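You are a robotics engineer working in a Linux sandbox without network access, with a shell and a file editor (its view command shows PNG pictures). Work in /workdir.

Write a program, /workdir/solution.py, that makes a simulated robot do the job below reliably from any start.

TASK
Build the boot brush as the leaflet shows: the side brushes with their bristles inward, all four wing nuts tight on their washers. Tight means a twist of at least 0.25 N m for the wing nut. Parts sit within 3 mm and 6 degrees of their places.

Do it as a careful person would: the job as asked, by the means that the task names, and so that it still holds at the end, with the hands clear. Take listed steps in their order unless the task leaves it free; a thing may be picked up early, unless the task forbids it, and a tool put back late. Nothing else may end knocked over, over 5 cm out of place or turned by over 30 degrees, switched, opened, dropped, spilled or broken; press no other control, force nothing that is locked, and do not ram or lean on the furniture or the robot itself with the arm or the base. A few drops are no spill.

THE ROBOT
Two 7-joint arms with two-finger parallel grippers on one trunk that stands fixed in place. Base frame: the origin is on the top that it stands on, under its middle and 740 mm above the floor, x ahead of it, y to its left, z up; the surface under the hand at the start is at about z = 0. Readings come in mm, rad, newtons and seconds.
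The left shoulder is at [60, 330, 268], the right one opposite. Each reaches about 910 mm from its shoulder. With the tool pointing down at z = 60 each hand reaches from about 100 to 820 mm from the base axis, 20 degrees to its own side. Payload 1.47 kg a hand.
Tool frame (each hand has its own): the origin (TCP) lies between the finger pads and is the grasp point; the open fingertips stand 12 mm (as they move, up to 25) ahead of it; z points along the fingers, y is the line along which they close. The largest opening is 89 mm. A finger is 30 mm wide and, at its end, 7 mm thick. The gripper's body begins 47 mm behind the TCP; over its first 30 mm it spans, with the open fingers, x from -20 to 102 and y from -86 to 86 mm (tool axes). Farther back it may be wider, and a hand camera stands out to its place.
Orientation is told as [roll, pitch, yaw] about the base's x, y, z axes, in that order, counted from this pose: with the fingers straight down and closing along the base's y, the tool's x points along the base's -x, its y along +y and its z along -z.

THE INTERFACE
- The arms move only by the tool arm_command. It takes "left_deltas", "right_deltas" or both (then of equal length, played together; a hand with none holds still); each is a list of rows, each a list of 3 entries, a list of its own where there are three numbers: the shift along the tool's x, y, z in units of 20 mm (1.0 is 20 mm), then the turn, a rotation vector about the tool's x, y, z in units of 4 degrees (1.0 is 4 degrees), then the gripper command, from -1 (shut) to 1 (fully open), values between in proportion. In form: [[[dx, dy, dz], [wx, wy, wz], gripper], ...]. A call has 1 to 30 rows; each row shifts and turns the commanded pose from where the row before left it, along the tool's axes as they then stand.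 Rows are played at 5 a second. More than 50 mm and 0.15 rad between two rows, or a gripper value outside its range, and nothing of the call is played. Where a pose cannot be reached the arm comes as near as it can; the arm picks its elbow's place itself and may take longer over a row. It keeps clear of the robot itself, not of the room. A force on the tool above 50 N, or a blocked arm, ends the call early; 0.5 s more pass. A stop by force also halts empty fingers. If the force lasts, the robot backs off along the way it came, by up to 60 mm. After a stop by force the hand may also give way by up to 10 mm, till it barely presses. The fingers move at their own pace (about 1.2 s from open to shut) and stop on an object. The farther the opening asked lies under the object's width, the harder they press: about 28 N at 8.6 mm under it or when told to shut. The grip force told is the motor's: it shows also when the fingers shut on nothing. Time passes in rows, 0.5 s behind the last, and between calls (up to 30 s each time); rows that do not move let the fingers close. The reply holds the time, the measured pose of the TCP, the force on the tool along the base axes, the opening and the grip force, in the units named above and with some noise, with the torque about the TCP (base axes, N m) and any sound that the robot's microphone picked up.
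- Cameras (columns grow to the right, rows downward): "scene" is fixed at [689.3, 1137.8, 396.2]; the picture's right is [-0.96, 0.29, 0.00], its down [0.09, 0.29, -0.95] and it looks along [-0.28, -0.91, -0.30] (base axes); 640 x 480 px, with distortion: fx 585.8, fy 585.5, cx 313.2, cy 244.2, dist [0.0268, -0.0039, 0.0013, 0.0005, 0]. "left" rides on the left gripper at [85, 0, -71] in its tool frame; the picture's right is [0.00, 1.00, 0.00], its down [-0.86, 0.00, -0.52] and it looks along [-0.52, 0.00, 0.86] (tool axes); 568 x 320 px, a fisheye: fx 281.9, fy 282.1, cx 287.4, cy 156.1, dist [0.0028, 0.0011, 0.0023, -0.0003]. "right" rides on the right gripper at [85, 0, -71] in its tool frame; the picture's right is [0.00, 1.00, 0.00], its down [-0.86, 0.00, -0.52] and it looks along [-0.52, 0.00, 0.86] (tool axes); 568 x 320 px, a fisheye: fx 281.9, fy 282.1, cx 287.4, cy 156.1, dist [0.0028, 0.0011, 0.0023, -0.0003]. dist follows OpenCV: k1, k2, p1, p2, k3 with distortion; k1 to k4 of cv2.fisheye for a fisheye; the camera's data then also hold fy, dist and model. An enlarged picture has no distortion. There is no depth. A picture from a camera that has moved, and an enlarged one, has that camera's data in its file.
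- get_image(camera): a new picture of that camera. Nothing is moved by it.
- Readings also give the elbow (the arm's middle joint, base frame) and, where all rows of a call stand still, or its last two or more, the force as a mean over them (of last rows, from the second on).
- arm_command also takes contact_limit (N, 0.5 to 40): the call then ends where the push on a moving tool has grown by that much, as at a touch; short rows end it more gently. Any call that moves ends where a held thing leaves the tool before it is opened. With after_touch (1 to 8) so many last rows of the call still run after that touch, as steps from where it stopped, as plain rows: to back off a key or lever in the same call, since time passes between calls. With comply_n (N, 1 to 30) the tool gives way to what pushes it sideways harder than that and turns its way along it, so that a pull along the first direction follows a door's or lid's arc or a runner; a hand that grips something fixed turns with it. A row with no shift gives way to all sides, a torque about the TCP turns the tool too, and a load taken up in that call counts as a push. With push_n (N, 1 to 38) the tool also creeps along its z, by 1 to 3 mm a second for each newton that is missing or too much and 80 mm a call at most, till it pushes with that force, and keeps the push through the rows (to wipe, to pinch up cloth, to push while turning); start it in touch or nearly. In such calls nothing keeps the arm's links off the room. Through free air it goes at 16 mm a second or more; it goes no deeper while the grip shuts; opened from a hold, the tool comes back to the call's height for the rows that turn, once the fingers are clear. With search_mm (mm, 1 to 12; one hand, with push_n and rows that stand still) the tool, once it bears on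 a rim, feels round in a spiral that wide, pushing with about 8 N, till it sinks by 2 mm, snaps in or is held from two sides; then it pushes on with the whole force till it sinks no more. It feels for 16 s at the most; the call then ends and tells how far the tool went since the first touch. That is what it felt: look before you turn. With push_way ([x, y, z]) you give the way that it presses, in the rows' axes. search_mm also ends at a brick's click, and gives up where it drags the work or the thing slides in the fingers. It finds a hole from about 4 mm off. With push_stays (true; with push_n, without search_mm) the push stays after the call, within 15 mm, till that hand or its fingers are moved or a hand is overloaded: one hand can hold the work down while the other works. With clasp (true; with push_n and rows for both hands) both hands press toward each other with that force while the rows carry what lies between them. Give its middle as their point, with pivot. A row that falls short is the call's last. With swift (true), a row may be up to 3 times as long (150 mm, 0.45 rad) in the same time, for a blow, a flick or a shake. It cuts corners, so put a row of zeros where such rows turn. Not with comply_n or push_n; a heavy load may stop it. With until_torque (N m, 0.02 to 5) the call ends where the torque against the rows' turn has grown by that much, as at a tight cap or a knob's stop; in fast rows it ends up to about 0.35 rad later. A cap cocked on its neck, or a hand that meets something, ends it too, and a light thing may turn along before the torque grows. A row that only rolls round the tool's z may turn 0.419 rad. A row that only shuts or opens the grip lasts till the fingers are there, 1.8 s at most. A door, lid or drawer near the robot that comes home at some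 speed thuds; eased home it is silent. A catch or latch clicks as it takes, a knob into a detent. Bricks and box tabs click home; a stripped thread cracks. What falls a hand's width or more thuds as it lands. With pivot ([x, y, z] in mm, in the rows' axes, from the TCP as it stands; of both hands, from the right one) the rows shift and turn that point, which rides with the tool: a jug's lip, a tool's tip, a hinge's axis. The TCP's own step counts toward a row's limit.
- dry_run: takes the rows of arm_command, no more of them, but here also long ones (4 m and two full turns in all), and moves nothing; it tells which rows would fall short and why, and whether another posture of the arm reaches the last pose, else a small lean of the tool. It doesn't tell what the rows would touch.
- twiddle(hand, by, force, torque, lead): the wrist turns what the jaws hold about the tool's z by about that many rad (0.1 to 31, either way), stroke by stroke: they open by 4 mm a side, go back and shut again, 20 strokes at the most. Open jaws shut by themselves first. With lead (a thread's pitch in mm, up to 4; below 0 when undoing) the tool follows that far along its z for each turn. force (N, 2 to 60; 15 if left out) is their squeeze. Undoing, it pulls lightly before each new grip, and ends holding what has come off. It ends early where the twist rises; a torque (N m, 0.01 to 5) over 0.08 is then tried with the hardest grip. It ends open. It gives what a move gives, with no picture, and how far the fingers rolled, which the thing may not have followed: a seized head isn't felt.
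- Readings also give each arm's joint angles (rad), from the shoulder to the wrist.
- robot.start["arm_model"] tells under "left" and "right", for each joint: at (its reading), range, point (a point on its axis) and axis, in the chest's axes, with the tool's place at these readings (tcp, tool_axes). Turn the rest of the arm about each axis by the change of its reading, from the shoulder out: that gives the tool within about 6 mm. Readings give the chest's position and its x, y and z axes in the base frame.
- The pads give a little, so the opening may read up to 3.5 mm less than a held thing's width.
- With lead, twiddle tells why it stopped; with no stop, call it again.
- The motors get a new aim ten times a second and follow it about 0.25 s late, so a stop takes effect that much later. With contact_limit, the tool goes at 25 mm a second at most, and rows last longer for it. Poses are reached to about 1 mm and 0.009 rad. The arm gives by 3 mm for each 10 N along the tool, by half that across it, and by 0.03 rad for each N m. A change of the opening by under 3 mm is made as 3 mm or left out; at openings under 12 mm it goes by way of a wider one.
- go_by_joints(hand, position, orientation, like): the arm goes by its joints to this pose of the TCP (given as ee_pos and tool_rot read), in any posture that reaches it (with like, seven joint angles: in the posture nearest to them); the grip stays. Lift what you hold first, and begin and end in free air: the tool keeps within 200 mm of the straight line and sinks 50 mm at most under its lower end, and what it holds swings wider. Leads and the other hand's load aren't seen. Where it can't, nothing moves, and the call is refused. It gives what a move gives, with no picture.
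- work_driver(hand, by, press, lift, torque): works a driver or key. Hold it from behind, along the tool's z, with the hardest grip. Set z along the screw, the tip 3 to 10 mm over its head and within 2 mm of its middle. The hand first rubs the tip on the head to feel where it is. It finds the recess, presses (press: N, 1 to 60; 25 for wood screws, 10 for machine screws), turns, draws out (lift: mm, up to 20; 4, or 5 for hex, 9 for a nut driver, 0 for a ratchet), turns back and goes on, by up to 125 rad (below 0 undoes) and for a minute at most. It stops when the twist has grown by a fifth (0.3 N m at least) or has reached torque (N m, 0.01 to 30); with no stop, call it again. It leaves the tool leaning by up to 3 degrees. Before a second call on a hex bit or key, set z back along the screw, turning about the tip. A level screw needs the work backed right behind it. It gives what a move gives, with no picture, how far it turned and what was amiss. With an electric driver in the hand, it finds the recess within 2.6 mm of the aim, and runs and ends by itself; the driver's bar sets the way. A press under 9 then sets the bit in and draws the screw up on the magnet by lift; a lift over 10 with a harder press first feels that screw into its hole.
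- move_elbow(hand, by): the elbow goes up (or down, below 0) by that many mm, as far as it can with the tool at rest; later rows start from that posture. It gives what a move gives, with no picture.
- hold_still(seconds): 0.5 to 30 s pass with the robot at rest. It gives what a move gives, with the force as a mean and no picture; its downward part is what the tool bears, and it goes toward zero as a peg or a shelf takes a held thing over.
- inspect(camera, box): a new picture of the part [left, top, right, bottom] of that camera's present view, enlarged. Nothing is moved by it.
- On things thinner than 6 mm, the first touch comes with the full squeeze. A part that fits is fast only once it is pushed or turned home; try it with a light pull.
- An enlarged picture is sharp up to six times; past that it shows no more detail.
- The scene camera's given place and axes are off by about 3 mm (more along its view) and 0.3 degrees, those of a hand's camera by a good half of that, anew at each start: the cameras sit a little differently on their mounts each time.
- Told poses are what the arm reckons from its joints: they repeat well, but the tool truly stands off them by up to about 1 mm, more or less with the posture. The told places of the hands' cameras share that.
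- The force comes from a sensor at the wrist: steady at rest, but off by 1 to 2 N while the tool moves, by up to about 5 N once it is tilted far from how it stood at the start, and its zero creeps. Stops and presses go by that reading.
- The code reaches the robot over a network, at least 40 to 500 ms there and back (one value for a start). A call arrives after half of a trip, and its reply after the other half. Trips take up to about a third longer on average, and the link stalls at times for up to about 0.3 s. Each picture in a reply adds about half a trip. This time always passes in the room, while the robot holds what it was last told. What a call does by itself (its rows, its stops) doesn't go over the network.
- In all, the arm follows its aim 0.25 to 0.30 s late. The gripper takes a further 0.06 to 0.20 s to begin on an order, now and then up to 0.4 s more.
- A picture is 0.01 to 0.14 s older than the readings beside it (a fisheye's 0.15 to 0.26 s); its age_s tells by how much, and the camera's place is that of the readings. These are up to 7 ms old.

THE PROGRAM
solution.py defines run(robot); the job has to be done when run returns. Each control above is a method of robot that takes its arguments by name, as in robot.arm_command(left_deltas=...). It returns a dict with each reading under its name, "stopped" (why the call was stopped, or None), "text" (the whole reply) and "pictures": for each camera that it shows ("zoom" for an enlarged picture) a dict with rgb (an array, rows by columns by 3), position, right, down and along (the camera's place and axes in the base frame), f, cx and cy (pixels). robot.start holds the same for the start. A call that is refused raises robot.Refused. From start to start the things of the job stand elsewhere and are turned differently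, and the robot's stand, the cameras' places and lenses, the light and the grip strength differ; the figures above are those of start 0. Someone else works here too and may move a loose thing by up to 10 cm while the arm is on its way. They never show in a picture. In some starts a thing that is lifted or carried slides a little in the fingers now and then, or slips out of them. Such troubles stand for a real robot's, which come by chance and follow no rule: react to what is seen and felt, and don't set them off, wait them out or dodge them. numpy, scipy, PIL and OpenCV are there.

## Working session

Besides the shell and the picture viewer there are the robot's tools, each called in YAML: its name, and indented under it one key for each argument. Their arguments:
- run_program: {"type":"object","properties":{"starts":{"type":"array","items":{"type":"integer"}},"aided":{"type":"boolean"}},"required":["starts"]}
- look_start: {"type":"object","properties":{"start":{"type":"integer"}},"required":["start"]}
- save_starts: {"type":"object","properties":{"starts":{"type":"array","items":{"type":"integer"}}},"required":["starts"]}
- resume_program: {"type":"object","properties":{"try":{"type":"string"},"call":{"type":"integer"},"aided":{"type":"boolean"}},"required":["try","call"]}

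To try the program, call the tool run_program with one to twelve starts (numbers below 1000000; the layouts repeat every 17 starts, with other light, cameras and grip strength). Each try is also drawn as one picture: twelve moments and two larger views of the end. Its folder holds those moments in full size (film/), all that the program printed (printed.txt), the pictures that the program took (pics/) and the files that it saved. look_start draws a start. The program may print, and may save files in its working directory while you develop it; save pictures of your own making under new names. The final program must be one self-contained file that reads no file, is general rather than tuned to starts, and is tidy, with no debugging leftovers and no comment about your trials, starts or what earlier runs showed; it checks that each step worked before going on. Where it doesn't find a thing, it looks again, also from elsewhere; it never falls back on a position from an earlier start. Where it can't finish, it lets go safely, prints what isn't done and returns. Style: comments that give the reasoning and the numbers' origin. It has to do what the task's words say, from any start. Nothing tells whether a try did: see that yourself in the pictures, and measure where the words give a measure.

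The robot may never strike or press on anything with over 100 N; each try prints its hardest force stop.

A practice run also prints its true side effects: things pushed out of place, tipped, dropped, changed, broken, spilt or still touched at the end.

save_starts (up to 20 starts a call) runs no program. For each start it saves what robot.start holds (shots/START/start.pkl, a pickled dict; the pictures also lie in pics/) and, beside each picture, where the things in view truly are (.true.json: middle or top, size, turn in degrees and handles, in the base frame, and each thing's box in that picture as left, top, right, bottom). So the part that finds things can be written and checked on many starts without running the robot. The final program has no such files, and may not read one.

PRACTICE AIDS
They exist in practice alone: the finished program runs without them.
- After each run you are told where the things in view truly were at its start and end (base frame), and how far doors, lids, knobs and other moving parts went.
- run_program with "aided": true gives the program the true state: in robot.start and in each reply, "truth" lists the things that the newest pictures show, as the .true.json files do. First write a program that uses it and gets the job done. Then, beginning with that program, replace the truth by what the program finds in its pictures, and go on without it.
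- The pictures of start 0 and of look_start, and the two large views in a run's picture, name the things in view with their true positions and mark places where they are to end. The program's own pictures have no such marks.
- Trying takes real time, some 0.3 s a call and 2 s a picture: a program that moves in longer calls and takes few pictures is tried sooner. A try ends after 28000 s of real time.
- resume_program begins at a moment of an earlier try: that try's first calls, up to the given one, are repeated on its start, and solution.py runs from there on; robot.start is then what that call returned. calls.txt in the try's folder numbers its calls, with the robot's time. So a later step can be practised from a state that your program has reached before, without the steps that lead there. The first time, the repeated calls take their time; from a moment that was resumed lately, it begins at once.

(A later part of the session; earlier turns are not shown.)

```bash
cd /workdir; cat dev/src/p3_finding.py dev/src/p4_arm.py
```

```text
# --------------------------------------------------------------------------
# Finding things
# --------------------------------------------------------------------------

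SHOWS = {"grey": ("grey",), "steel": ("grey",), "wood": ("wood", "bristle"), "bristle": ("wood", "bristle"),
         "green": ("green",), "brass": ("brass",)}


def grown(mask, pixels):
    return cv2.dilate(mask.astype(np.uint8), cv2.getStructuringElement(cv2.MORPH_ELLIPSE, (2 * pixels + 1,) * 2)) > 0


def in_sight(thing, view, others):
    """The share of the thing's corners that the view could show."""
    corners = carry(thing.pose, thing.kind.solids[0].corners)
    return float((view.inside(view.project(corners)) & ~view.hidden(corners, others, 0)).mean())


def look_alike(thing, view, others):
    """How much of the thing's silhouette has its colours, and how much table lies around it."""
    known = grown(view.covered([view.hand, *others]), 1)
    whole = view.covered([thing])
    colours = {name for solid in thing.kind.solids for name in SHOWS[solid.colour]}
    own = sum(view.classes[name] for name in colours)[whole & ~known]
    around = view.classes["table"][grown(whole, 7) & ~grown(whole, 3) & ~known]
    return (float(own.mean()) if own.size else 0.0), (float(around.mean()) if around.size else 1.0)


def on_table(guess, view, others, reach):
    """Fits a thing that stands on the table near the guess; None if the view does not bear it out."""
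    slack = reach / 2
    turn = np.degrees(slack / guess.kind.radius) if guess.kind.symmetry else 0
    thing, share = fit(guess, view, others, (slack, slack, 0, 0, 0, turn), reach)
    own, around = look_alike(thing, view, others)
    thing.score = share * own * around
    enough = in_sight(thing, view, []) > (0.55 if thing.kind.radius > 50 else 0.9)
    return thing if enough and share > 0.85 and own > 0.45 and own + around > 1.4 else None


def on_seat(part, view, others):
    """Fits a part that should be at its place on the base; None if the view does not bear it out.

    A nut may be turned any way, and be anywhere on its thread.
    """
    if part.kind is NUT:
        starts = [part.pose @ upright(0, 0, z, yaw) for z in (0, 6) for yaw in range(0, 180, 20)]
        spread, above = (0.7, 0.7, 2, 0, 0, 6), 11
    else:
        starts, spread, above = [part.pose], (1, 1, 1.5, 0.5, 0.5, 0.5), 4.5
    fits = [fit(Thing(part.kind, start), view, others, spread, 4) for start in starts]
    seen, share = max(fits, key=lambda found: found[1] * look_alike(found[0], view, [])[0])
    shift = seen.pose[:3, 3] - part.pose[:3, 3]
    placed = np.linalg.norm(shift[:2]) < 3 and -3.5 < shift[2] < above
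    return seen if placed and share > 0.75 and look_alike(seen, view, [])[0] > 0.4 else None


def blobs(view, mask, z, least):
    """The patches of a mask, laid on the plane at height z: middle, yaw of the long side, length, width."""
    count, labels = cv2.connectedComponents(mask.astype(np.uint8))
    for label in np.flatnonzero(np.bincount(labels.ravel())[1:] > 20) + 1:
        points = view.onto(np.argwhere(labels == label)[:, ::-1], z)[:, :2]
        middle, (a, b), angle = cv2.minAreaRect(points.astype(np.float32))
        if max(a, b) >= least:
            yield np.array(middle), angle + (0 if a > b else 90), max(a, b), min(a, b)


def guesses(view, kind, free):
    """Rough poses for things of this kind, from the patches of its colour among the free pixels."""
    def patches(name, z, least, closing=0, opening=1):
        mask = (view.classes[name] > 0.4) & free
        mask = ~grown(~grown(mask, closing), closing + opening)
        return blobs(view, grown(mask, opening), z, least)

    if kind is SOLE:
        return [upright(*at, 0, yaw) for at, yaw, length, _ in patches("bristle", 32, 60, 4, 3) if length < 125]
    if kind is SIDE:
        return [upright(*at, 0, yaw + flip) @ upright(0, -27) for at, yaw, _, _ in patches("bristle", 28, 115, 4, 3)
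                for flip in (0, 180)]
    if kind is SCRAPER:                                  # its blade's top may widen the patch to either side
        return [upright(*at, 0, yaw) @ upright(0, side * max(width - 26, 0) / 2)
                for at, yaw, length, width in patches("grey", 5, 100, 2, 2) if length < 175 and width < 75 for side in (-1, 1)]
    if kind is NUT:
        return [upright(*at, 0, yaw + turn) for at, yaw, length, _ in patches("brass", 11, 20, 1, 0) if length < 55
                for turn in (0, -25, 25)]
    if kind is SPACER:                                   # a long patch may be two of them
        return [upright(*at, 0, yaw) @ upright(share * length, 0) for at, yaw, length, _ in patches("green", 18, 15)
                for share in ((0, -0.25, 0.25) if length > 45 else (0,))]
    return [upright(*at) for at, _, length, width in patches("grey", 5, 18, 1, 1) if length < 45 and width > 16]


def stands_free(thing, others):
    """Whether the thing has its place to itself, give or take a touch."""
    skin = carry(thing.pose, thing.kind.skin[::3])
    return all((other.gap(skin) < 1).mean() < 0.15 for other in others)


def find(view, kinds, known):
    """The things of these kinds that stand on the table in the view and are not yet known."""
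    found = []
    for kind in kinds:
        others = [*known, *found]
        free = ~grown(view.covered([view.hand, *others]), 2)
        reach = {SIDE: 16, SOLE: 14, SCRAPER: 12}.get(kind, 6)
        fits = [on_table(Thing(kind, guess), view, others, reach) for guess in guesses(view, kind, free)]
        for thing in sorted(filter(None, fits), key=lambda thing: -thing.score):
            if stands_free(thing, [*known, *found]):
                found.append(thing)
    return found


def find_base(view, built, facing):
    """The base with the built parts on it, turned by less than a quarter turn from facing; None if not in view.

    It is first sought as the place where the table shows all round its silhouette and nowhere inside.
    """
    bare = view.classes["table"][::4, ::4] * ~view.covered([view.hand])[::4, ::4]
    middle = view.onto(view.size / 2, PLATE_TOP)[0]
    matches = []
    for yaw in facing + np.arange(-90, 90, 4):
        where = upright(*middle[:2], 0, yaw)
        inside = view.covered([Thing(BASE, where), *(part.on(where) for part in built)])[::4, ::4]
        around = grown(inside, 3) & ~inside
        match = cv2.filter2D(bare.astype(float), -1, around / around.sum() - inside / inside.sum(), borderType=cv2.BORDER_CONSTANT)
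        row, column = np.unravel_index(match.argmax(), match.shape)
        matches.append((match.max(), *view.onto((4 * column, 4 * row), PLATE_TOP)[0, :2], yaw))
    match, x, y, yaw = max(matches)
    base, share = fit(Thing(BASE, upright(x, y, 0, yaw)), view, [], (8, 8, 0, 0, 0, 3), 16, built)
    return base if match > 0.45 and share > 0.75 and in_sight(base, view, []) > 0.55 else None


PARTS = (SIDE, SOLE, SCRAPER, SPACER, NUT, WASHER)       # large ones first, as their pieces may look like small ones
LEAN = 0.45             # the leaflet leans back by 0.6 mm per mm of height; somewhat less is counted on


class Bench:
    """What is known of the table: the base, the parts on it, the loose parts and what stands around."""

    def __init__(self):
        self.base = None
        self.built = []                                   # things with poses in the base's frame
        self.loose = []
        self.room = np.zeros((0, 3))                      # points on the leaflet and whatever else is large

    def assembly(self):
        return [self.base, *(part.on(self.base.pose) for part in self.built)]

    def things(self, but=None):
        return self.assembly() + [thing for thing in self.loose if thing is not but]

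    def lying(self, kind):
        return [thing for thing in self.loose if thing.kind is kind]

    def still_there(self, thing, view):
        return look_alike(thing, view, self.things(but=thing))[0] > 0.35

    def note(self, view):
        """Takes in a picture.  What it shows well is found anew, as it may have been moved."""
        sight = {thing: in_sight(thing, view, self.assembly()) for thing in self.loose}
        doubted = [thing for thing in self.loose
                   if sight[thing] > 0.9 or (sight[thing] > 0.45 and not self.still_there(thing, view))]
        self.loose = [thing for thing in self.loose if thing not in doubted]
        self.loose += find(view, PARTS, self.things())
        self.loose += [thing for thing in doubted if stands_free(thing, self.things()) and self.still_there(thing, view)]

    def map_room(self, views):
        """Puts a leaning wall round every large area where the views show neither table nor parts."""
        steps = np.arange(-700.0, 700.0, 5.0)
        cells = np.dstack([*np.meshgrid(steps, steps), np.zeros((len(steps),) * 2)]) + self.base.pose[:3, 3]
        seen, bare = np.zeros((2, *cells.shape[:2]), bool)
        for view in views:
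            pixels = view.project(cells)
            known = grown(view.covered([view.hand, *self.things()]), 4)
            shown = view.inside(pixels) & (sample(np.uint8(known), pixels) == 0)
            seen |= shown
            bare |= shown & (sample(view.classes["table"], pixels) > 0.5)
        taken = grown(~grown(bare | ~seen, 3), 3)
        foot = cells[taken & grown(~taken, 1)]
        away = foot - self.base.pose[:3, 3]
        slope = away * LEAN / np.linalg.norm(away, axis=1, keepdims=True) + (0, 0, 1)
        self.room = np.vstack([foot + z * slope for z in range(0, 340, 8)])      # the leaflet is 330 high

    def obstacles(self, near, but=None):
        """Points on everything that the hand could touch when it works near a place."""
        points = np.vstack([self.room, *(carry(thing.pose, thing.kind.skin) for thing in self.things(but))])
        return points[np.linalg.norm(points[:, :2] - near[:2], axis=1) < 200]


def clearance(tool, opening, obstacles):
    """How far the hand stays from the points.  What lies below the fingertips does not count."""
    hand = Thing(hand_shape(round(opening)), tool)
    above = obstacles[obstacles[:, 2] > carry(tool, hand.kind.corners)[:, 2].min() - 1]
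    return hand.gap(above).min() if len(above) else np.inf


# --------------------------------------------------------------------------
# The arms
# --------------------------------------------------------------------------

TRAVEL_Z = 245.0        # of the TCP: the bottom of a carried side brush clears the studs by 75 mm
GUARD_Z = 190.0         # below this the hand or its load could meet a stud, so it feels its way down
LANE = 360.0            # this far from its shoulder the hand can turn freely, clear of the robot and the leaflet
FOLDED = 240.0          # and this far an idle hand waits
ROW_SHIFT, ROW_TURN = 40.0, 7.5                          # per row, a little under what a row may do
WRIST = 247.0, 76.0     # the wrist lies this far behind the TCP, and beside the tool's axis
FULL_STRETCH = 635.0    # shoulder to wrist; the elbow is straight at 649
LEAST_RADIUS = 175.0    # nearer than this to the shoulder, the top of the hand meets the folded arm
LIGHT_PUSH = 4.0        # twice as much tilts a washer in the fingers
WRIST_STOP = 25.0       # the last joint ends where the camera faces the shoulder; keep this far from there


def steps_to(start, goal, stride=ROW_SHIFT, twist=ROW_TURN):
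    """The poses of a straight move, one per row."""
    distance, angle = apart(start, goal)
    count = int(max(1, np.ceil(distance / stride), np.ceil(angle / twist)))
    turn = rotation_of(inverse(start) @ goal)
    path = []
    for share in np.arange(1, count + 1) / count:
        step = start @ pose(turn=turn * share)
        step[:3, 3] = start[:3, 3] + (goal[:3, 3] - start[:3, 3]) * share
        path.append(step)
    return path


def raised(tool, by):
    return upright(0, 0, by) @ tool


def at_height(tool, z):
    return raised(tool, z - tool[2, 3])


class Arm:
    """One arm.  Rows are steps from the commanded pose, so that pose is kept here as the aim."""

    def __init__(self, robot, side):
        self.robot, self.side = robot, side
        self.shoulder = np.add(robot.start["arm_model"][side]["point"][0], robot.start["chest position"])
        self.read(robot.start)
        self.aim, self.asked = self.tool, self.opening
        self.lane = LANE
        self.table = None                                 # the table's colour in this hand's camera
        self.mount = np.zeros(6)                          # how the camera sits off its told place

    def read(self, reply):
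        def reading(name):
            return np.array(reply[f"{self.side}_{name}"], float)

        self.tool = pose(reading("ee_pos"), Rotation.from_euler("xyz", reading("tool_rot")).as_rotvec(degrees=True))
        self.tool = self.tool @ DOWN
        self.opening, self.force, self.torque = float(reading("opening")), reading("wrist_force"), reading("torque")

    # -- what the arm can do

    def bearing(self, position):
        return np.degrees(np.arctan2(*(np.asarray(position)[1::-1] - self.shoulder[1::-1])))

    def wind(self, tool):
        """How far the wrist is wound from its stop, 0 to 360."""
        return (heading(tool) - self.bearing(tool[:3, 3])) % 360

    def radius(self, position):
        return np.linalg.norm(position[:2] - self.shoulder[:2])

    def stretch(self, tool):
        """The distance from the shoulder to the wrist."""
        shoulder = carry(inverse(tool), self.shoulder)
        return np.hypot(np.hypot(shoulder[0], shoulder[1]) - WRIST[1], shoulder[2] + WRIST[0])

    def spread(self, tool):
        """The level distance from the shoulder to the top of the hand."""
        return self.radius(carry(tool, (0, 0, -WRIST[0])))

    def suits(self, tool):
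        return (WRIST_STOP <= self.wind(tool) <= 360 - WRIST_STOP
                and self.spread(tool) > LEAST_RADIUS and self.stretch(tool) < FULL_STRETCH)

    def at_radius(self, tool, radius):
        """The pose, moved level toward the shoulder or away from it."""
        outward = tool[:2, 3] - self.shoulder[:2]
        return upright(*outward * (radius / np.linalg.norm(outward) - 1)) @ tool

    def drawn_in(self, tool):
        """The pose, moved toward the shoulder until it is in reach."""
        while self.stretch(tool) >= FULL_STRETCH and self.radius(tool[:3, 3]) > self.lane:
            tool = self.at_radius(tool, self.radius(tool[:3, 3]) - 4)
        return tool

    def in_lane(self, bearing, z, wind, lean=(0, 0, 0)):
        """The hand's pose in the lane round the shoulder; lean is its rotation from pointing straight down."""
        position = carry(upright(*self.shoulder[:2], z, bearing), (self.lane, 0, 0))
        return pose(position, (0, 0, bearing + wind)) @ pose(turn=lean) @ DOWN

    def swing(self, start, goal):
        """The poses of a move along the lane, in which the wrist turns the way round that avoids its stop."""
        first, last = (np.array([self.bearing(end[:3, 3]), end[2, 3], self.wind(end),
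                                 *rotation_of(upright(0, 0, 0, -heading(end)) @ end @ DOWN)]) for end in (start, goal))
        change = last - first
        change[0] = wrapped(change[0])
        distance = np.hypot(np.radians(change[0]) * self.lane, change[1])
        angle = np.hypot(change[0] + change[2], np.linalg.norm(change[3:]))
        count = int(max(1, np.ceil(distance / ROW_SHIFT), np.ceil(angle / ROW_TURN)))
        return [self.in_lane(*step[:3], step[3:]) for step in np.linspace(first, first + change, count + 1)[1:]]

    def route(self, start, goal):
        """Up to the travel height, into the lane, along it, out of it, and down."""
        leave, arrive = (self.drawn_in(at_height(end, max(TRAVEL_Z, end[2, 3]))) for end in (start, goal))
        joined, left = self.at_radius(leave, self.lane), self.at_radius(arrive, self.lane)
        return (steps_to(start, leave) + steps_to(leave, joined) + self.swing(joined, left)
                + steps_to(left, arrive) + steps_to(arrive, goal))

    def rows(self, path):
        moves = [inverse(a) @ b for a, b in zip([self.aim, *path], path)]
        grip = float(np.clip(2 * self.asked / FULL_OPENING - 1, -1, 1))
        return [[(move[:3, 3] / 20).tolist(), (rotation_of(move) / 4).tolist(), grip] for move in moves]

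    def can_follow(self, path):
        """Asks the robot, which also knows its own body, whether it could follow the path."""
        picks = np.unique(np.linspace(0, len(path) - 1, 30).round().astype(int))
        reply = self.robot.dry_run(**{f"{self.side}_deltas": self.rows([path[i] for i in picks])})
        return "fall short" not in reply["text"]

    # -- moving

    def play(self, path, **options):
        """Plays the poses as rows; returns why the robot stopped early, or None."""
        for first in range(0, len(path), 30):
            part = path[first:first + 30]
            reply = self.robot.arm_command(**{f"{self.side}_deltas": self.rows(part)}, **options)
            self.read(reply)
            self.aim = part[-1]
            distance, angle = apart(self.aim, self.tool)
            if reply["stopped"]:
                self.aim = self.tool                      # the robot goes on from where it came to
                return reply["stopped"]
            if distance > 10 or angle > 5 or ("out of reach" in reply["text"] and distance > 2.5):
                self.aim = self.tool
                raise Setback(f"the {self.side} arm fell short of its aim")
        return None

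    def follow(self, path, **options):
        """A move through free air, with a row at rest to let the arm arrive."""
        stopped = self.play(path + path[-1:], **options)
        if stopped:
            raise Setback(f"the arm {stopped}")

    def go(self, goal):
        path = self.route(self.aim, goal)
        last_high = max(index for index, step in enumerate(path) if step[2, 3] > GUARD_Z)
        self.follow(path[:last_high + 1])
        if last_high + 1 < len(path):
            self.follow(steps_to(self.aim, goal, 10), contact_limit=5)

    def fold_away(self):
        """Draws the hand in before its shoulder, camera to the outside.  It feels its way, as a wall may be near."""
        self.lane = FOLDED
        self.follow(self.route(self.aim, self.in_lane(0, 400, 270 if self.side == "left" else 90)), contact_limit=10)

    def shift(self, goal, stride=ROW_SHIFT):
        self.follow(steps_to(self.aim, goal, stride))

    def rise(self, z=TRAVEL_Z):
        if self.aim[2, 3] < z - 1:
            self.shift(self.drawn_in(at_height(self.aim, z)))

    def settle(self, goal):
        """Goes to a pose nearby and trims the aim by what the readings still lack.

        The joints stick by about half a mm, so a full correction would only hunt to and fro.
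        """
        self.shift(goal)
        for _ in range(2):
            lack = inverse(self.tool) @ goal
            if np.linalg.norm(lack[:3, 3]) < 0.6 and np.linalg.norm(rotation_of(lack)) < 0.25:
                break
            self.shift(self.aim @ pose(0.7 * lack[:3, 3], 0.7 * rotation_of(lack)))

    def sink(self, depth, limit, stride=5.0):
        """Goes straight down until something resists with that force; tells whether something did."""
        goal = raised(self.aim, -depth)
        return self.play(steps_to(self.aim, goal, stride) + [goal], contact_limit=limit) is not None

    def reach_down(self, goal, gap):
        """Lowers the open fingers round a part.  The aim is trimmed that far above the goal, before they pass its top."""
        touched = self.sink(self.aim[2, 3] - goal[2, 3] - gap, 4)
        if not touched:
            self.settle(raised(goal, gap))
            touched = self.sink(gap, 4)
        if touched and self.tool[2, 3] > goal[2, 3] + 1.5:
            raise Setback("the fingers met something on their way down")
        if touched:                                       # the table
            self.shift(raised(self.aim, 0.7))

    def hold(self, goal):
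        """A small step and a rest, after which the force and torque read are steady means."""
        return self.play([goal] * 3)

    def ease(self, depth, unloaded):
        """Creeps down under a light push and gives way to what pushes sideways; tells whether it got that deep.

        So the bevels of pin and hole lead a part in from 2 mm off, without tilting it in the fingers.
        unloaded: the force and torque that were read with the part hanging free.
        """
        goal, heights = self.tool[2, 3] - depth, []
        while self.tool[2, 3] > goal:
            force, torque = self.force - unloaded[0], self.torque - unloaded[1]
            heights.append(self.tool[2, 3])
            if len(heights) > 6 and heights[-7] - heights[-1] < 0.4 or len(heights) > 40:
                return False
            # The arm gives by 0.3 mm per N along the tool, 0.15 across it and 1.7 degrees per N m.
            shift = np.clip((0.25 * force[0], 0.25 * force[1], 0.3 * (force[2] - LIGHT_PUSH)), -1.2, 1.2)
            here = upright(*self.aim[:3, 3])
            self.hold(here @ upright(*shift, np.clip(1.7 * torque[2], -0.4, 0.4)) @ inverse(here) @ self.aim)
        return True

    def grip(self, opening):
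        self.asked = float(np.clip(opening, 0, FULL_OPENING))
        return self.play([self.aim])

    def rest(self, seconds=0.6):
        """Stands still, after which the force and torque are steady means."""
        self.read(self.robot.hold_still(seconds=seconds))

    # -- looking

    def hand(self):
        return Thing(hand_shape(int(np.clip(round(self.opening), 0, 89))), self.tool)

    def viewpoint(self, target, distance, wind, tilt):
        """The hand's pose from which the camera looks at the target from that far."""
        tool = hand_pose(target, 0)
        for _ in range(4):
            tool = hand_pose((0, 0, 0), self.bearing(tool[:3, 3]) + wind, tilt)
            tool[:3, 3] = target - carry(tool @ CAMERA, (0, 0, distance))
        return tool

    def look(self):
        """A picture of the largest square in view that the gripper's body stays out of."""
        picture = self.robot.inspect(camera=self.side, box=[135, 0, 439, 304])["pictures"]["zoom"]
        if self.table is None:
            self.table = table_colour(picture["rgb"])
        return View(picture, self.hand(), self.table, self.mount)
```

```bash
cd /workdir; cat dev/src/p5_plan.py dev/src/p6_nut.py dev/src/p7_job.py
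```

```text
# --------------------------------------------------------------------------
# Choosing a grasp
# --------------------------------------------------------------------------

SPACER_AT, SIDE_AT, WASHER_AT, NUT_AT = 22.0, 58.0, 108.0, 116.0      # the stack on a stud: heights of the undersides

# The leaflet's steps, each with the seats of its parts in the base's frame.
STEPS = ((SOLE, [upright(s * SOLE_AT, 0, PLATE_TOP, 90) for s in (-1, 1)]),
         (SCRAPER, [upright(s * SCRAPER_AT, 0, PLATE_TOP, 90) for s in (-1, 1)]),
         (SPACER, [upright(x, y, SPACER_AT) for x, y in STUDS]),
         (SIDE, [upright(0, -STUD_ACROSS, SIDE_AT), upright(0, STUD_ACROSS, SIDE_AT, 180)]),
         (WASHER, [upright(x, y, WASHER_AT) for x, y in STUDS]),
         (NUT, [upright(x, y, NUT_AT) for x, y in STUDS]))

PICK_ROOM, RELEASE_ROOM = 12.0, 6.0                      # the opening over the part's width
LOOK_ABOVE = 100.0      # this far above its grasp, the camera has a part and its neighbours in view
HOVER = 45.0            # a held part this far above the pins or studs leaves them in view
PALM = 46.0             # behind the TCP

Grasp = namedtuple("Grasp", "tool width cost")           # the tool's pose in the part's frame
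Stop = namedtuple("Stop", "grasp target turn tool worth")           # where the hand takes or leaves a part


def grasps(kind):
    """The ways to hold a part.  The fingers close across it; the cost ranks them.

    A tilt of the hand reaches farther out or nearer to the robot, or lifts the camera over the studs.
    """
    def grasp(width, lowest, tilt=0, along=0, across=0, cost=0):
        """lowest: the height of the fingertips' lower corner; along: their shift toward the camera's side."""
        sin, cos = np.sin(np.radians(tilt)), np.cos(np.radians(tilt))
        position = np.array([-along, across, lowest + 15 * abs(sin)]) + fingertip(width) * np.array([sin, 0, cos])
        return Grasp(hand_pose(position, 0, tilt), width, cost + abs(tilt) / 8)

    if kind is SOLE:                                     # by its tufts, with the fingertips above the plate's edge
        return [grasp(48, 24, tilt, along, cost=abs(along) / 8) for tilt in (0, 15, -15) for along in (0, -15, 15)]
    if kind is SCRAPER:                                  # by its blade
        return [grasp(6, lowest, tilt, along, cost=abs(along) / 8 + lowest / 10)
                for lowest in (16, 24) for tilt in (0, 12, 25, -12) for along in (0, -20, 25)]
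    if kind is SIDE:                                     # over block and bristles, off the middle so that one end is in view
        near = [grasp(55, lowest, tilt, 25, across, cost=lowest / 10)
                for lowest in (15, 25) for tilt in (0, 15, -15) for across in (14.5, -14.5)]
        return [way if way.tool[1, 3] > 0 else way._replace(tool=upright(0, 0, 0, 180) @ way.tool) for way in near]
    if kind is SPACER:                                   # by its top, as the stud comes up between the fingers
        return [grasp(20, 24)] + [grasp(20, 20, tilt, cost=8) for tilt in (15, -15)]
    # A nut goes by its hub, with the wings between the fingers.  Tilted pads reach down to so low a part by one corner.
    width = 24 if kind is WASHER else 18
    return [grasp(width, 2.5)] + [grasp(width, 1.5, tilt, 9 * np.sign(tilt), cost=0.6 * abs(tilt)) for tilt in (15, -15, -25)]


def is_tilted(grasp):
    return abs(grasp.tool[2, 0]) > 0.01


def turns(kind):
    """The turns about z that make no difference to a part on the table."""
    return np.arange(0, 360, kind.symmetry or 15)


def release_height(kind, grasp, seat):
    """The height of the part's underside when it is let go: a spacer slides the last bit by itself."""
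    palm = carry(grasp.tool, [(x, 0, -PALM) for x in (-22, 22)])[:, 2].min()
    return max(seat[2, 3], STUD_TOP + 6 - palm) if kind is SPACER else seat[2, 3]


def worth(arm, tool, room):
    """Ranks a pose of the hand: by its clearance up to 10 mm, then by how easy it is for the arm."""
    stretch = arm.stretch(tool)
    strain = max(stretch - 590, 0) / 20 + max(160 - stretch, 0) / 3
    return min(room, 10) - strain - ((arm.wind(tool) - 180) / 150) ** 4


def picks(bench, arm, kind, ways):
    """Every way in which the hand could take one of the loose parts."""
    for thing in bench.lying(kind):
        obstacles = bench.obstacles(thing.middle, but=thing)
        for grasp, turn in itertools.product(ways, turns(kind)):
            tool = thing.pose @ upright(0, 0, 0, turn) @ grasp.tool
            if arm.suits(tool) and arm.suits(raised(tool, LOOK_ABOVE)):
                room = clearance(tool, grasp.width + PICK_ROOM, obstacles)
                if room > 1:
                    yield Stop(grasp, thing, turn, tool, worth(arm, tool, room) + 5 * thing.score)


def places(bench, arm, kind, ways, seats):
    """Every way in which the hand could put a part on one of the free seats."""
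    for seat in seats:
        where = bench.base.pose @ seat
        obstacles = bench.obstacles(where[:3, 3])
        wound = arm.bearing(where[:3, 3]) + FIRST_WIND - heading(where)
        for grasp in ways:
            # A nut sits any way round.  An upright hand brings it wound up, and goes straight on to screw it down.
            for turn in turns(kind) if kind is not NUT else turns(WASHER) if is_tilted(grasp) else [wound]:
                tool = at_height(where, release_height(kind, grasp, seat)) @ upright(0, 0, 0, turn) @ grasp.tool
                if arm.suits(tool) and arm.suits(at_height(tool, TRAVEL_Z)):
                    room = clearance(tool, grasp.width + RELEASE_ROOM, obstacles)
                    if room > 0:
                        yield Stop(grasp, seat, turn, tool, worth(arm, tool, room))


def best_pair(starts, ends):
    """The best pick and place with the same grasp, or None."""
    pairs = []
    for grasp in {id(pick.grasp): pick.grasp for pick in starts}.values():
        pick, place = (max((stop for stop in stops if stop.grasp is grasp), key=lambda stop: stop.worth, default=None)
                       for stops in (starts, ends))
        if place:
            pairs.append((pick, place))
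    return max(pairs, key=lambda pair: pair[0].worth + pair[1].worth - pair[0].grasp.cost, default=None)


# --------------------------------------------------------------------------
# Turning a wing nut down
# --------------------------------------------------------------------------

PITCH = 1.25            # M8
THREAD_AT = 124.0       # a nut slides this far down its stud before the thread takes
FIRST_WIND, LAST_WIND = 325.0, 45.0                      # the wrist's range; screwing on unwinds it
WINGS_CLEAR = 52.0      # the opening at which the fingers pass round the 40 mm wings
HUB_HOLD = 2.5 + fingertip(18)                           # the TCP over a nut's underside, with the pads on its hub
TIGHT = 0.48            # N m, well over the 0.25 asked; the pads are forced open from about 0.8 on


class Screwing:
    """Turns one nut with the wrist, half a turn at a time, after which the wings lie as before.

    The hand holds the nut by its hub, on its stud.
    """

    def __init__(self, arm):
        self.arm, self.axis, self.z = arm, arm.tool[:2, 3], arm.tool[2, 3]

    def travel_left(self):
        return max(self.z - HUB_HOLD - NUT_AT, 0)

    def room(self):
        """How far the wrist can still turn."""
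        return self.arm.wind(self.arm.aim) - LAST_WIND

    def turn(self, angle, per_row, **options):
        """Turns about the stud, clockwise from above if the angle is positive, and follows the thread down."""
        count = int(np.ceil(abs(angle) / per_row))
        drop = min(max(angle, 0) / 360 * PITCH, self.travel_left())
        self.z -= drop
        centre = upright(*self.axis)
        return self.arm.play([centre @ upright(0, 0, -drop * share, -angle * share) @ inverse(centre) @ self.arm.aim
                              for share in np.arange(1, count + 1) / count], **options)

    def stroke(self, angle):
        """One stroke; tells whether the nut has met its washer.  A stop comes 0.3 s late, so the last are slow."""
        stopped = self.turn(angle, 20 if self.travel_left() > 2 else 6, until_torque=0.25)
        self.axis = (self.axis + self.arm.tool[:2, 3]) / 2            # the stud draws the hand toward its true axis
        return stopped or self.arm.torque[2] > 0.15

    def regrip(self):
        """Lets go, winds back by half a turn and takes the hub again."""
        arm = self.arm
        arm.grip(WINGS_CLEAR)
        if self.turn(-180, 22.5):
            raise Setback("the hand caught on the wing nut")
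        lack = np.append(self.axis, self.z) - arm.tool[:3, 3]
        arm.shift(hand_pose(arm.aim[:3, 3] + 0.6 * lack, heading(arm.aim)))
        self.close()

    def close(self):
        self.arm.grip(0)
        if not 15 < self.arm.opening < 26:
            raise Setback("the fingers did not close on the wing nut's hub")

    def tighten(self):
        """Turns on in small steps and reads the twist at rest; tells whether it got to TIGHT."""
        while self.room() > -15:
            self.turn(2 if self.arm.torque[2] > 0.1 else 4, 2)
            self.arm.hold(self.arm.aim)
            if self.arm.torque[2] > TIGHT:
                return True
        return False

    def run(self):
        self.close()
        self.arm.play([raised(self.arm.aim, -1.2)])       # the thread takes under the light push that this makes
        for _ in range(22):                               # the nut seats after a little over six turns
            if self.stroke(max(self.room(), 1)) and self.tighten():
                return
            self.regrip()
        raise Setback("the wing nut does not get tight")


# --------------------------------------------------------------------------
# The job
# --------------------------------------------------------------------------

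# Where the camera looks down for the parts, in the base's frame: first around it, then farther out.
NEAR_STATIONS = ((260, 40), (260, -120), (0, 0), (-260, -120), (-260, 40))
FAR_STATIONS = ((-200, 170), (-420, 80), (-420, -120), (0, -150), (420, -120), (420, 80), (200, 200), (0, 200))


class Job:
    """The arm nearer to the work does all of it.  The other one is folded away, as the two would be in each other's way."""

    def __init__(self, robot):
        arms = [Arm(robot, "left"), Arm(robot, "right")]
        self.middle = np.mean([arm.tool[:3, 3] for arm in arms], axis=0) * (1, 1, 0)          # of the work, roughly
        self.arm, self.idle = sorted(arms, key=lambda arm: arm.radius(self.middle))
        self.bench = Bench()
        self.held = None                                  # the part in the hand, in the tool's frame
        self.width = None                                 # the opening at which it is held
        self.taken_from = None                            # where it stood
        self.failed = []                                  # picks that did not end with the part in its place
        self.tight = 0                                    # wing nuts

    # -- looking around

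    def look_at(self, target, distance=450, wind=180, tilt=LOOK_DOWN):
        """A view of the target, from about the side asked; None if the arm gets to no such place."""
        arm, target = self.arm, np.array(target, float)
        for swing, lean in itertools.product((0, -30, 30, -60, 60, -100, 100), (tilt, 15, 0)):
            goal = arm.viewpoint(target, distance, wind + swing, lean)
            if arm.suits(goal) and clearance(goal, FULL_OPENING, self.bench.room) > 20 and arm.can_follow(arm.route(arm.aim, goal)):
                arm.go(goal)
                return arm.look()
        return None

    def locate_base(self):
        """Looks down on the middle of the work, then on places around it."""
        bench = self.bench
        for dx, dy in ((0, 0), (-120, 0), (0, -120), (120, 0), (0, 120), (-200, -200), (200, 200), (200, -200), (-200, 200)):
            view = self.look_at(self.middle + (dx, dy, 0), 480)
            # The base looks the same either way round: its frame stays as it was, at first with x to the left.
            base = view and find_base(view, bench.built, heading(bench.base.pose) if bench.base else 90)
            if base:
                bench.base, self.middle = base, base.pose[:3, 3]
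                return view
        raise Setback("the base is nowhere to be seen")

    def calibrate(self):
        """Finds how the camera sits on the hand, from five sides of the base."""
        for _ in range(3):
            self.locate_base()
            centre = carry(self.bench.base.pose, (0, 0, PLATE_TOP))
            views = [self.look_at(centre, *stand) for stand in ((430, 180), (360, 95), (325, 40, 0), (325, 200, 0), (360, 265))]
            views = [view for view in views if view]
            mount, base, share = calibrate(self.bench.base, views, [])
            if len(views) >= 3 and share > 0.8:
                self.arm.mount, self.bench.base = mount, base
                return views
        raise Setback("the camera's views of the base do not agree")

    def search(self, stations, steps=None, wind=180):
        """Looks down on the stations; with steps, only until all their parts are known."""
        views = []
        for station in stations:
            if steps and all(len(self.bench.lying(kind)) >= len(seats) for kind, seats in steps):
                break
            view = self.look_at(carry(self.bench.base.pose, (*station, 0)), wind=wind)
            if view:
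                self.bench.note(view)
                views.append(view)
        return views

    def survey(self):
        self.arm.rise(350)
        self.idle.rise(350)
        self.idle.fold_away()
        self.bench.map_room(self.calibrate() + self.search(NEAR_STATIONS) + self.search(FAR_STATIONS, STEPS))

    # -- one part

    def choose(self, kind, seats):
        """The best pair of a pick and a place that the arm can do with one grasp."""
        def doubt(pick):
            """A pick that has failed is next tried in another way, if there is a good one."""
            gaps = [apart(pick.tool, other.tool) for other in self.failed]
            return sum(2 + 4 * (angle < 40) for distance, angle in gaps if distance < 50)

        arm, ways = self.arm, grasps(kind)
        starts = [pick._replace(worth=pick.worth - doubt(pick)) for pick in picks(self.bench, arm, kind, ways)]
        ends = list(places(self.bench, arm, kind, ways, seats))
        for _ in range(80):
            pick, place = best_pair(starts, ends) or (None, None)
            if not pick:
                break
            there = arm.route(arm.aim, raised(pick.tool, LOOK_ABOVE)) + [pick.tool]
            if not arm.can_follow(arm.route(arm.aim, place.tool)):
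                ends = [stop for stop in ends if stop is not place]
            elif not arm.can_follow(there) or not arm.can_follow(there + arm.route(pick.tool, place.tool)):
                starts = [stop for stop in starts if stop is not pick]
            else:
                return pick, place
        self.bench.loose = [thing for thing in self.bench.loose if thing.kind is not kind]    # to be sought anew
        raise Setback(f"no {kind.name} is in sight and in reach")

    def take(self, pick):
        """Looks at the part from close by, grips it and lifts it."""
        arm, grasp, kind = self.arm, pick.grasp, pick.target.kind
        arm.go(raised(pick.tool, LOOK_ABOVE))
        self.bench.note(arm.look())
        known = min(self.bench.lying(kind), key=lambda thing: np.linalg.norm(thing.middle - pick.target.middle), default=None)
        if not known or np.linalg.norm(known.middle - pick.target.middle) > 15:
            raise Setback(f"the {kind.name} is no longer where it was")
        turn = heading(pick.target.pose) + pick.turn - heading(known.pose)
        if kind.symmetry:
            turn -= wrapped(turn, kind.symmetry)
        part = known.pose @ upright(0, 0, 0, turn)
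        tool = part @ grasp.tool
        if clearance(tool, grasp.width + PICK_ROOM, self.bench.obstacles(known.middle, but=known)) < 0:
            raise Setback(f"there is no room for the fingers at the {kind.name}")

        arm.asked = grasp.width + PICK_ROOM
        arm.shift(raised(tool, LOOK_ABOVE - 10))
        arm.reach_down(tool, kind.height + 35 - tool[2, 3])           # the fingertips are then 10 mm over the part
        arm.grip(0)
        if abs(arm.opening - grasp.width) > 3.5:
            raise Setback(f"the fingers did not close on the {kind.name}")
        # Closing has centred and squared the part.  It still stands on the table, which gives its height.
        in_hand = inverse(grasp.tool)
        in_hand[[0, 2], 3] = (inverse(arm.tool) @ part)[[0, 2], 3]
        self.held, self.width = self.in_hand(Thing(kind, in_hand), arm.look(), standing=True), grasp.width
        self.taken_from = self.held.on(arm.tool).pose
        self.bench.loose.remove(known)
        arm.shift(raised(arm.aim, 60), 15)

    @staticmethod
    def in_hand(held, view, standing=False):
        """How the view shows a part in the hand that was last known to lie there as held.

        A picture tells its height to 2 mm only, so the known height is kept unless the part has slid.
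        """
        kind, before = held.kind, held.on(view.hand.pose)
        turn = 0.7 if kind.symmetry else 0
        if kind.radius < 50:                              # seen aslant: sliding would show as a shift along x
            part, share = fit(before, view, [], (2, 0.7, 0, 0, 0, turn), 4)
            if not standing and (share < 0.85 or apart(before.pose, part.pose)[0] > 1):
                part, share = fit(before, view, [], (3, 0.7, 3, 0, 4, turn), 10)
        else:
            part, share = fit(before, view, [], (3, 0.7, 2, 0.7, 2, turn), 8)
            if abs(part.pose[2, 3] - before.pose[2, 3] - 1) < 2:          # blur makes it seem 1 mm nearer
                part.pose[2, 3] = before.pose[2, 3]
        if share < 0.7:
            raise Setback(f"the {kind.name} is not seen in the hand as it was taken")
        return part.on(inverse(view.hand.pose))

    def holds_part(self):
        """Whether the fingers are still kept apart by the part that they took."""
        return self.held is not None and abs(self.arm.opening - self.width) < 3.5

    def check_grip(self):
        if not self.holds_part():
            raise Setback(f"the {self.held.kind.name} has slipped out of the fingers")

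    def sight(self, place):
        """From one picture: how the part lies in the hand, and where its seat is."""
        arm, bench, kind = self.arm, self.bench, self.held.kind
        view = arm.look()
        self.held = self.in_hand(self.held, view)
        part = self.held.on(arm.tool)
        base, share = fit(bench.base, view, [part], (1, 1, 0, 0, 0, 0.3), 4, bench.built)
        seat = base.pose @ place.target
        if share > 0.6 and kind.radius < 50:
            stud, found = fit(Thing(STUD, at_height(seat, 0)), view, [part, *bench.assembly()[1:]], (1.5, 1.5, 0, 0, 0, 0), 4)
            seat, share = at_height(stud.pose, seat[2, 3]), found
        if share < 0.75:
            raise Setback("the base is not where it was")
        return seat @ upright(0, 0, 0, place.turn)

    def insert(self, place):
        """Lowers the held part over its pins or studs until it rests."""
        arm, kind = self.arm, self.held.kind
        entry = PIN_TOP if kind in (SOLE, SCRAPER) else STUD_TOP
        rest = THREAD_AT if kind is NUT else release_height(kind, place.grasp, place.target)

        def height():
            return self.held.on(arm.tool).pose[2, 3]

        def holding_at(seat, z):
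            return at_height(seat, z) @ inverse(self.held.pose)

        self.check_grip()
        arm.go(holding_at(self.bench.base.pose @ place.target @ upright(0, 0, 0, place.turn), entry + HOVER))
        for miss in ((0, 0), (0, 0), (2.5, 0), (-2.5, 0), (0, 2), (0, -2)):
            self.check_grip()
            seat = self.sight(place)
            arm.shift(holding_at(seat @ upright(*miss), entry + 12))
            arm.settle(holding_at(seat @ upright(*miss), entry + 3))
            arm.hold(arm.aim)
            unloaded = arm.force, arm.torque
            if arm.ease(height() - entry + 4, unloaded):
                for _ in range(5):
                    if not arm.sink(height() - rest - 2, 8) or not arm.ease(min(3, height() - rest - 2), unloaded):
                        break
                arm.sink(min(height() - rest, 4) + (0 if kind is SPACER else 2.5), 3, 0.8)
                if height() < rest + 2.5:
                    return
            elif abs(height() - entry) < 6:               # it stood on top, which tells its true height in the hand
                self.held.pose = inverse(arm.tool) @ at_height(self.held.on(arm.tool).pose, entry)
            arm.shift(raised(arm.aim, entry + HOVER - height()), 10)
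        raise Setback(f"the {kind.name} does not go onto its seat")

    def let_go(self, opening):
        arm = self.arm
        arm.grip(opening)
        self.held = None
        arm.shift(raised(arm.aim, 70), 15)
        arm.grip(FULL_OPENING)

    def seen_at(self, part):
        """Looks for the part near its pose in the base's frame; returns it as seen, or None."""
        arm, bench = self.arm, self.bench
        others = [other for other in bench.built if other is not part]
        for wind in (None, 180, 90, 270):                 # first from where the hand is
            view = self.look_at(part.on(bench.base.pose).middle, 260, wind, 0) if wind else arm.look()
            if view:
                base = fit(bench.base, view, [part.on(bench.base.pose)], (1, 1, 0, 0, 0, 0.3), 4, others)[0]
                seen = on_seat(part.on(base.pose), view, [other.on(base.pose) for other in others])
                if seen:
                    return seen.on(inverse(base.pose))
        return None

    def take_on_stud(self, nut):
        """Brings the open fingers round a nut that is on its stud."""
        arm, where = self.arm, nut.on(self.bench.base.pose).pose
        tools = [hand_pose(where[:3, 3] + (0, 0, HUB_HOLD), heading(where) + turn) for turn in (0, 180)]
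        tool = min(tools, key=lambda tool: abs(arm.wind(tool) - 235))
        arm.asked = WINGS_CLEAR
        arm.go(raised(tool, 60))
        arm.reach_down(tool, 30)

    def screw_down(self, nut, in_hand):
        """Tightens a nut that is on its stud, and sees that it has come down to its washer."""
        for _ in range(4):
            tight = False
            try:
                if in_hand:
                    Screwing(self.arm).run()
                    tight = True
            except Setback as setback:
                print(f"Trying again: {setback}.")
            self.let_go(WINGS_CLEAR)
            seen = self.seen_at(nut)
            if not seen:
                self.bench.built.remove(nut)
                raise Setback("the wing nut is not on its stud")
            if tight and seen.pose[2, 3] < NUT_AT + 3:
                self.tight += 1
                return
            self.take_on_stud(seen)
            in_hand = True
        raise Setback("a wing nut cannot be tightened")

    def fit_one(self, kind, seats):
        """Puts one part on one of the seats."""
        pick, place = self.choose(kind, seats)
        self.failed.append(pick)                          # until it has worked
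        self.take(pick)
        self.insert(place)
        self.failed.pop()
        part = Thing(kind, place.target)
        if kind is NUT:
            self.held = None
            self.bench.built.append(part)
            self.screw_down(part, in_hand=not is_tilted(pick.grasp))
        else:
            self.let_go(pick.grasp.width + RELEASE_ROOM)
            if not self.seen_at(part):
                raise Setback(f"the {kind.name} is not in its place")
            self.bench.built.append(part)

    # -- the whole job

    def free_hand(self):
        """Sets what the hand holds back where it stood, and lifts the open hand."""
        arm = self.arm
        arm.rest(1)                                       # fingers that have lost their part shut meanwhile
        if self.holds_part():
            arm.go(raised(self.taken_from, 60) @ inverse(self.held.pose))
            arm.sink(55, 4)
            arm.sink(8, 3, 1)
            self.bench.loose.append(Thing(self.held.kind, self.taken_from))
        self.let_go(max(arm.asked, arm.opening + RELEASE_ROOM))

    def free_seats(self, kind, seats):
        return [seat for seat in seats if not any(part.kind is kind and part.pose is seat for part in self.bench.built)]

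    def do_step(self, kind, seats):
        """One step of the leaflet.  After a setback the hand is freed and the table looked at anew."""
        setbacks, troubled = 0, False
        while troubled or self.free_seats(kind, seats):
            try:
                if troubled:
                    self.free_hand()
                    self.bench.note(self.locate_base())
                    troubled = False
                    continue
                free = self.free_seats(kind, seats)
                self.search(NEAR_STATIONS + FAR_STATIONS, [(kind, free)], (180, 180, 130, 230)[setbacks % 4])
                self.fit_one(kind, free)
            except Setback as setback:
                setbacks, troubled = setbacks + 1, True
                if setbacks > 8:
                    raise
                print(f"Trying again: {setback}.")

    def build(self):
        self.survey()
        for kind, seats in STEPS:
            self.do_step(kind, seats)

    def withdraw(self):
        """Leaves the hand empty and clear of the work."""
        if self.held or self.arm.aim[2, 3] < GUARD_Z:
            self.free_hand()
        self.arm.go(self.arm.in_lane(self.arm.bearing(self.middle), 350, 180))

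    def left_to_do(self):
        missing = [f"{len(self.free_seats(kind, seats))} x {kind.name} to fit" for kind, seats in STEPS if self.free_seats(kind, seats)]
        return missing + ([f"{len(STUDS) - self.tight} x wing nut to tighten"] if self.tight < len(STUDS) else [])


def run(robot):
    job = Job(robot)
    for stage in (job.build, job.withdraw):
        try:
            stage()
        except (Setback, robot.Refused) as trouble:
            print(f"Stopped: {trouble}.")
    undone = job.left_to_do()
    print("Not done: " + ", ".join(undone) + "." if undone else "The boot brush is built and its wing nuts are tight.")
```

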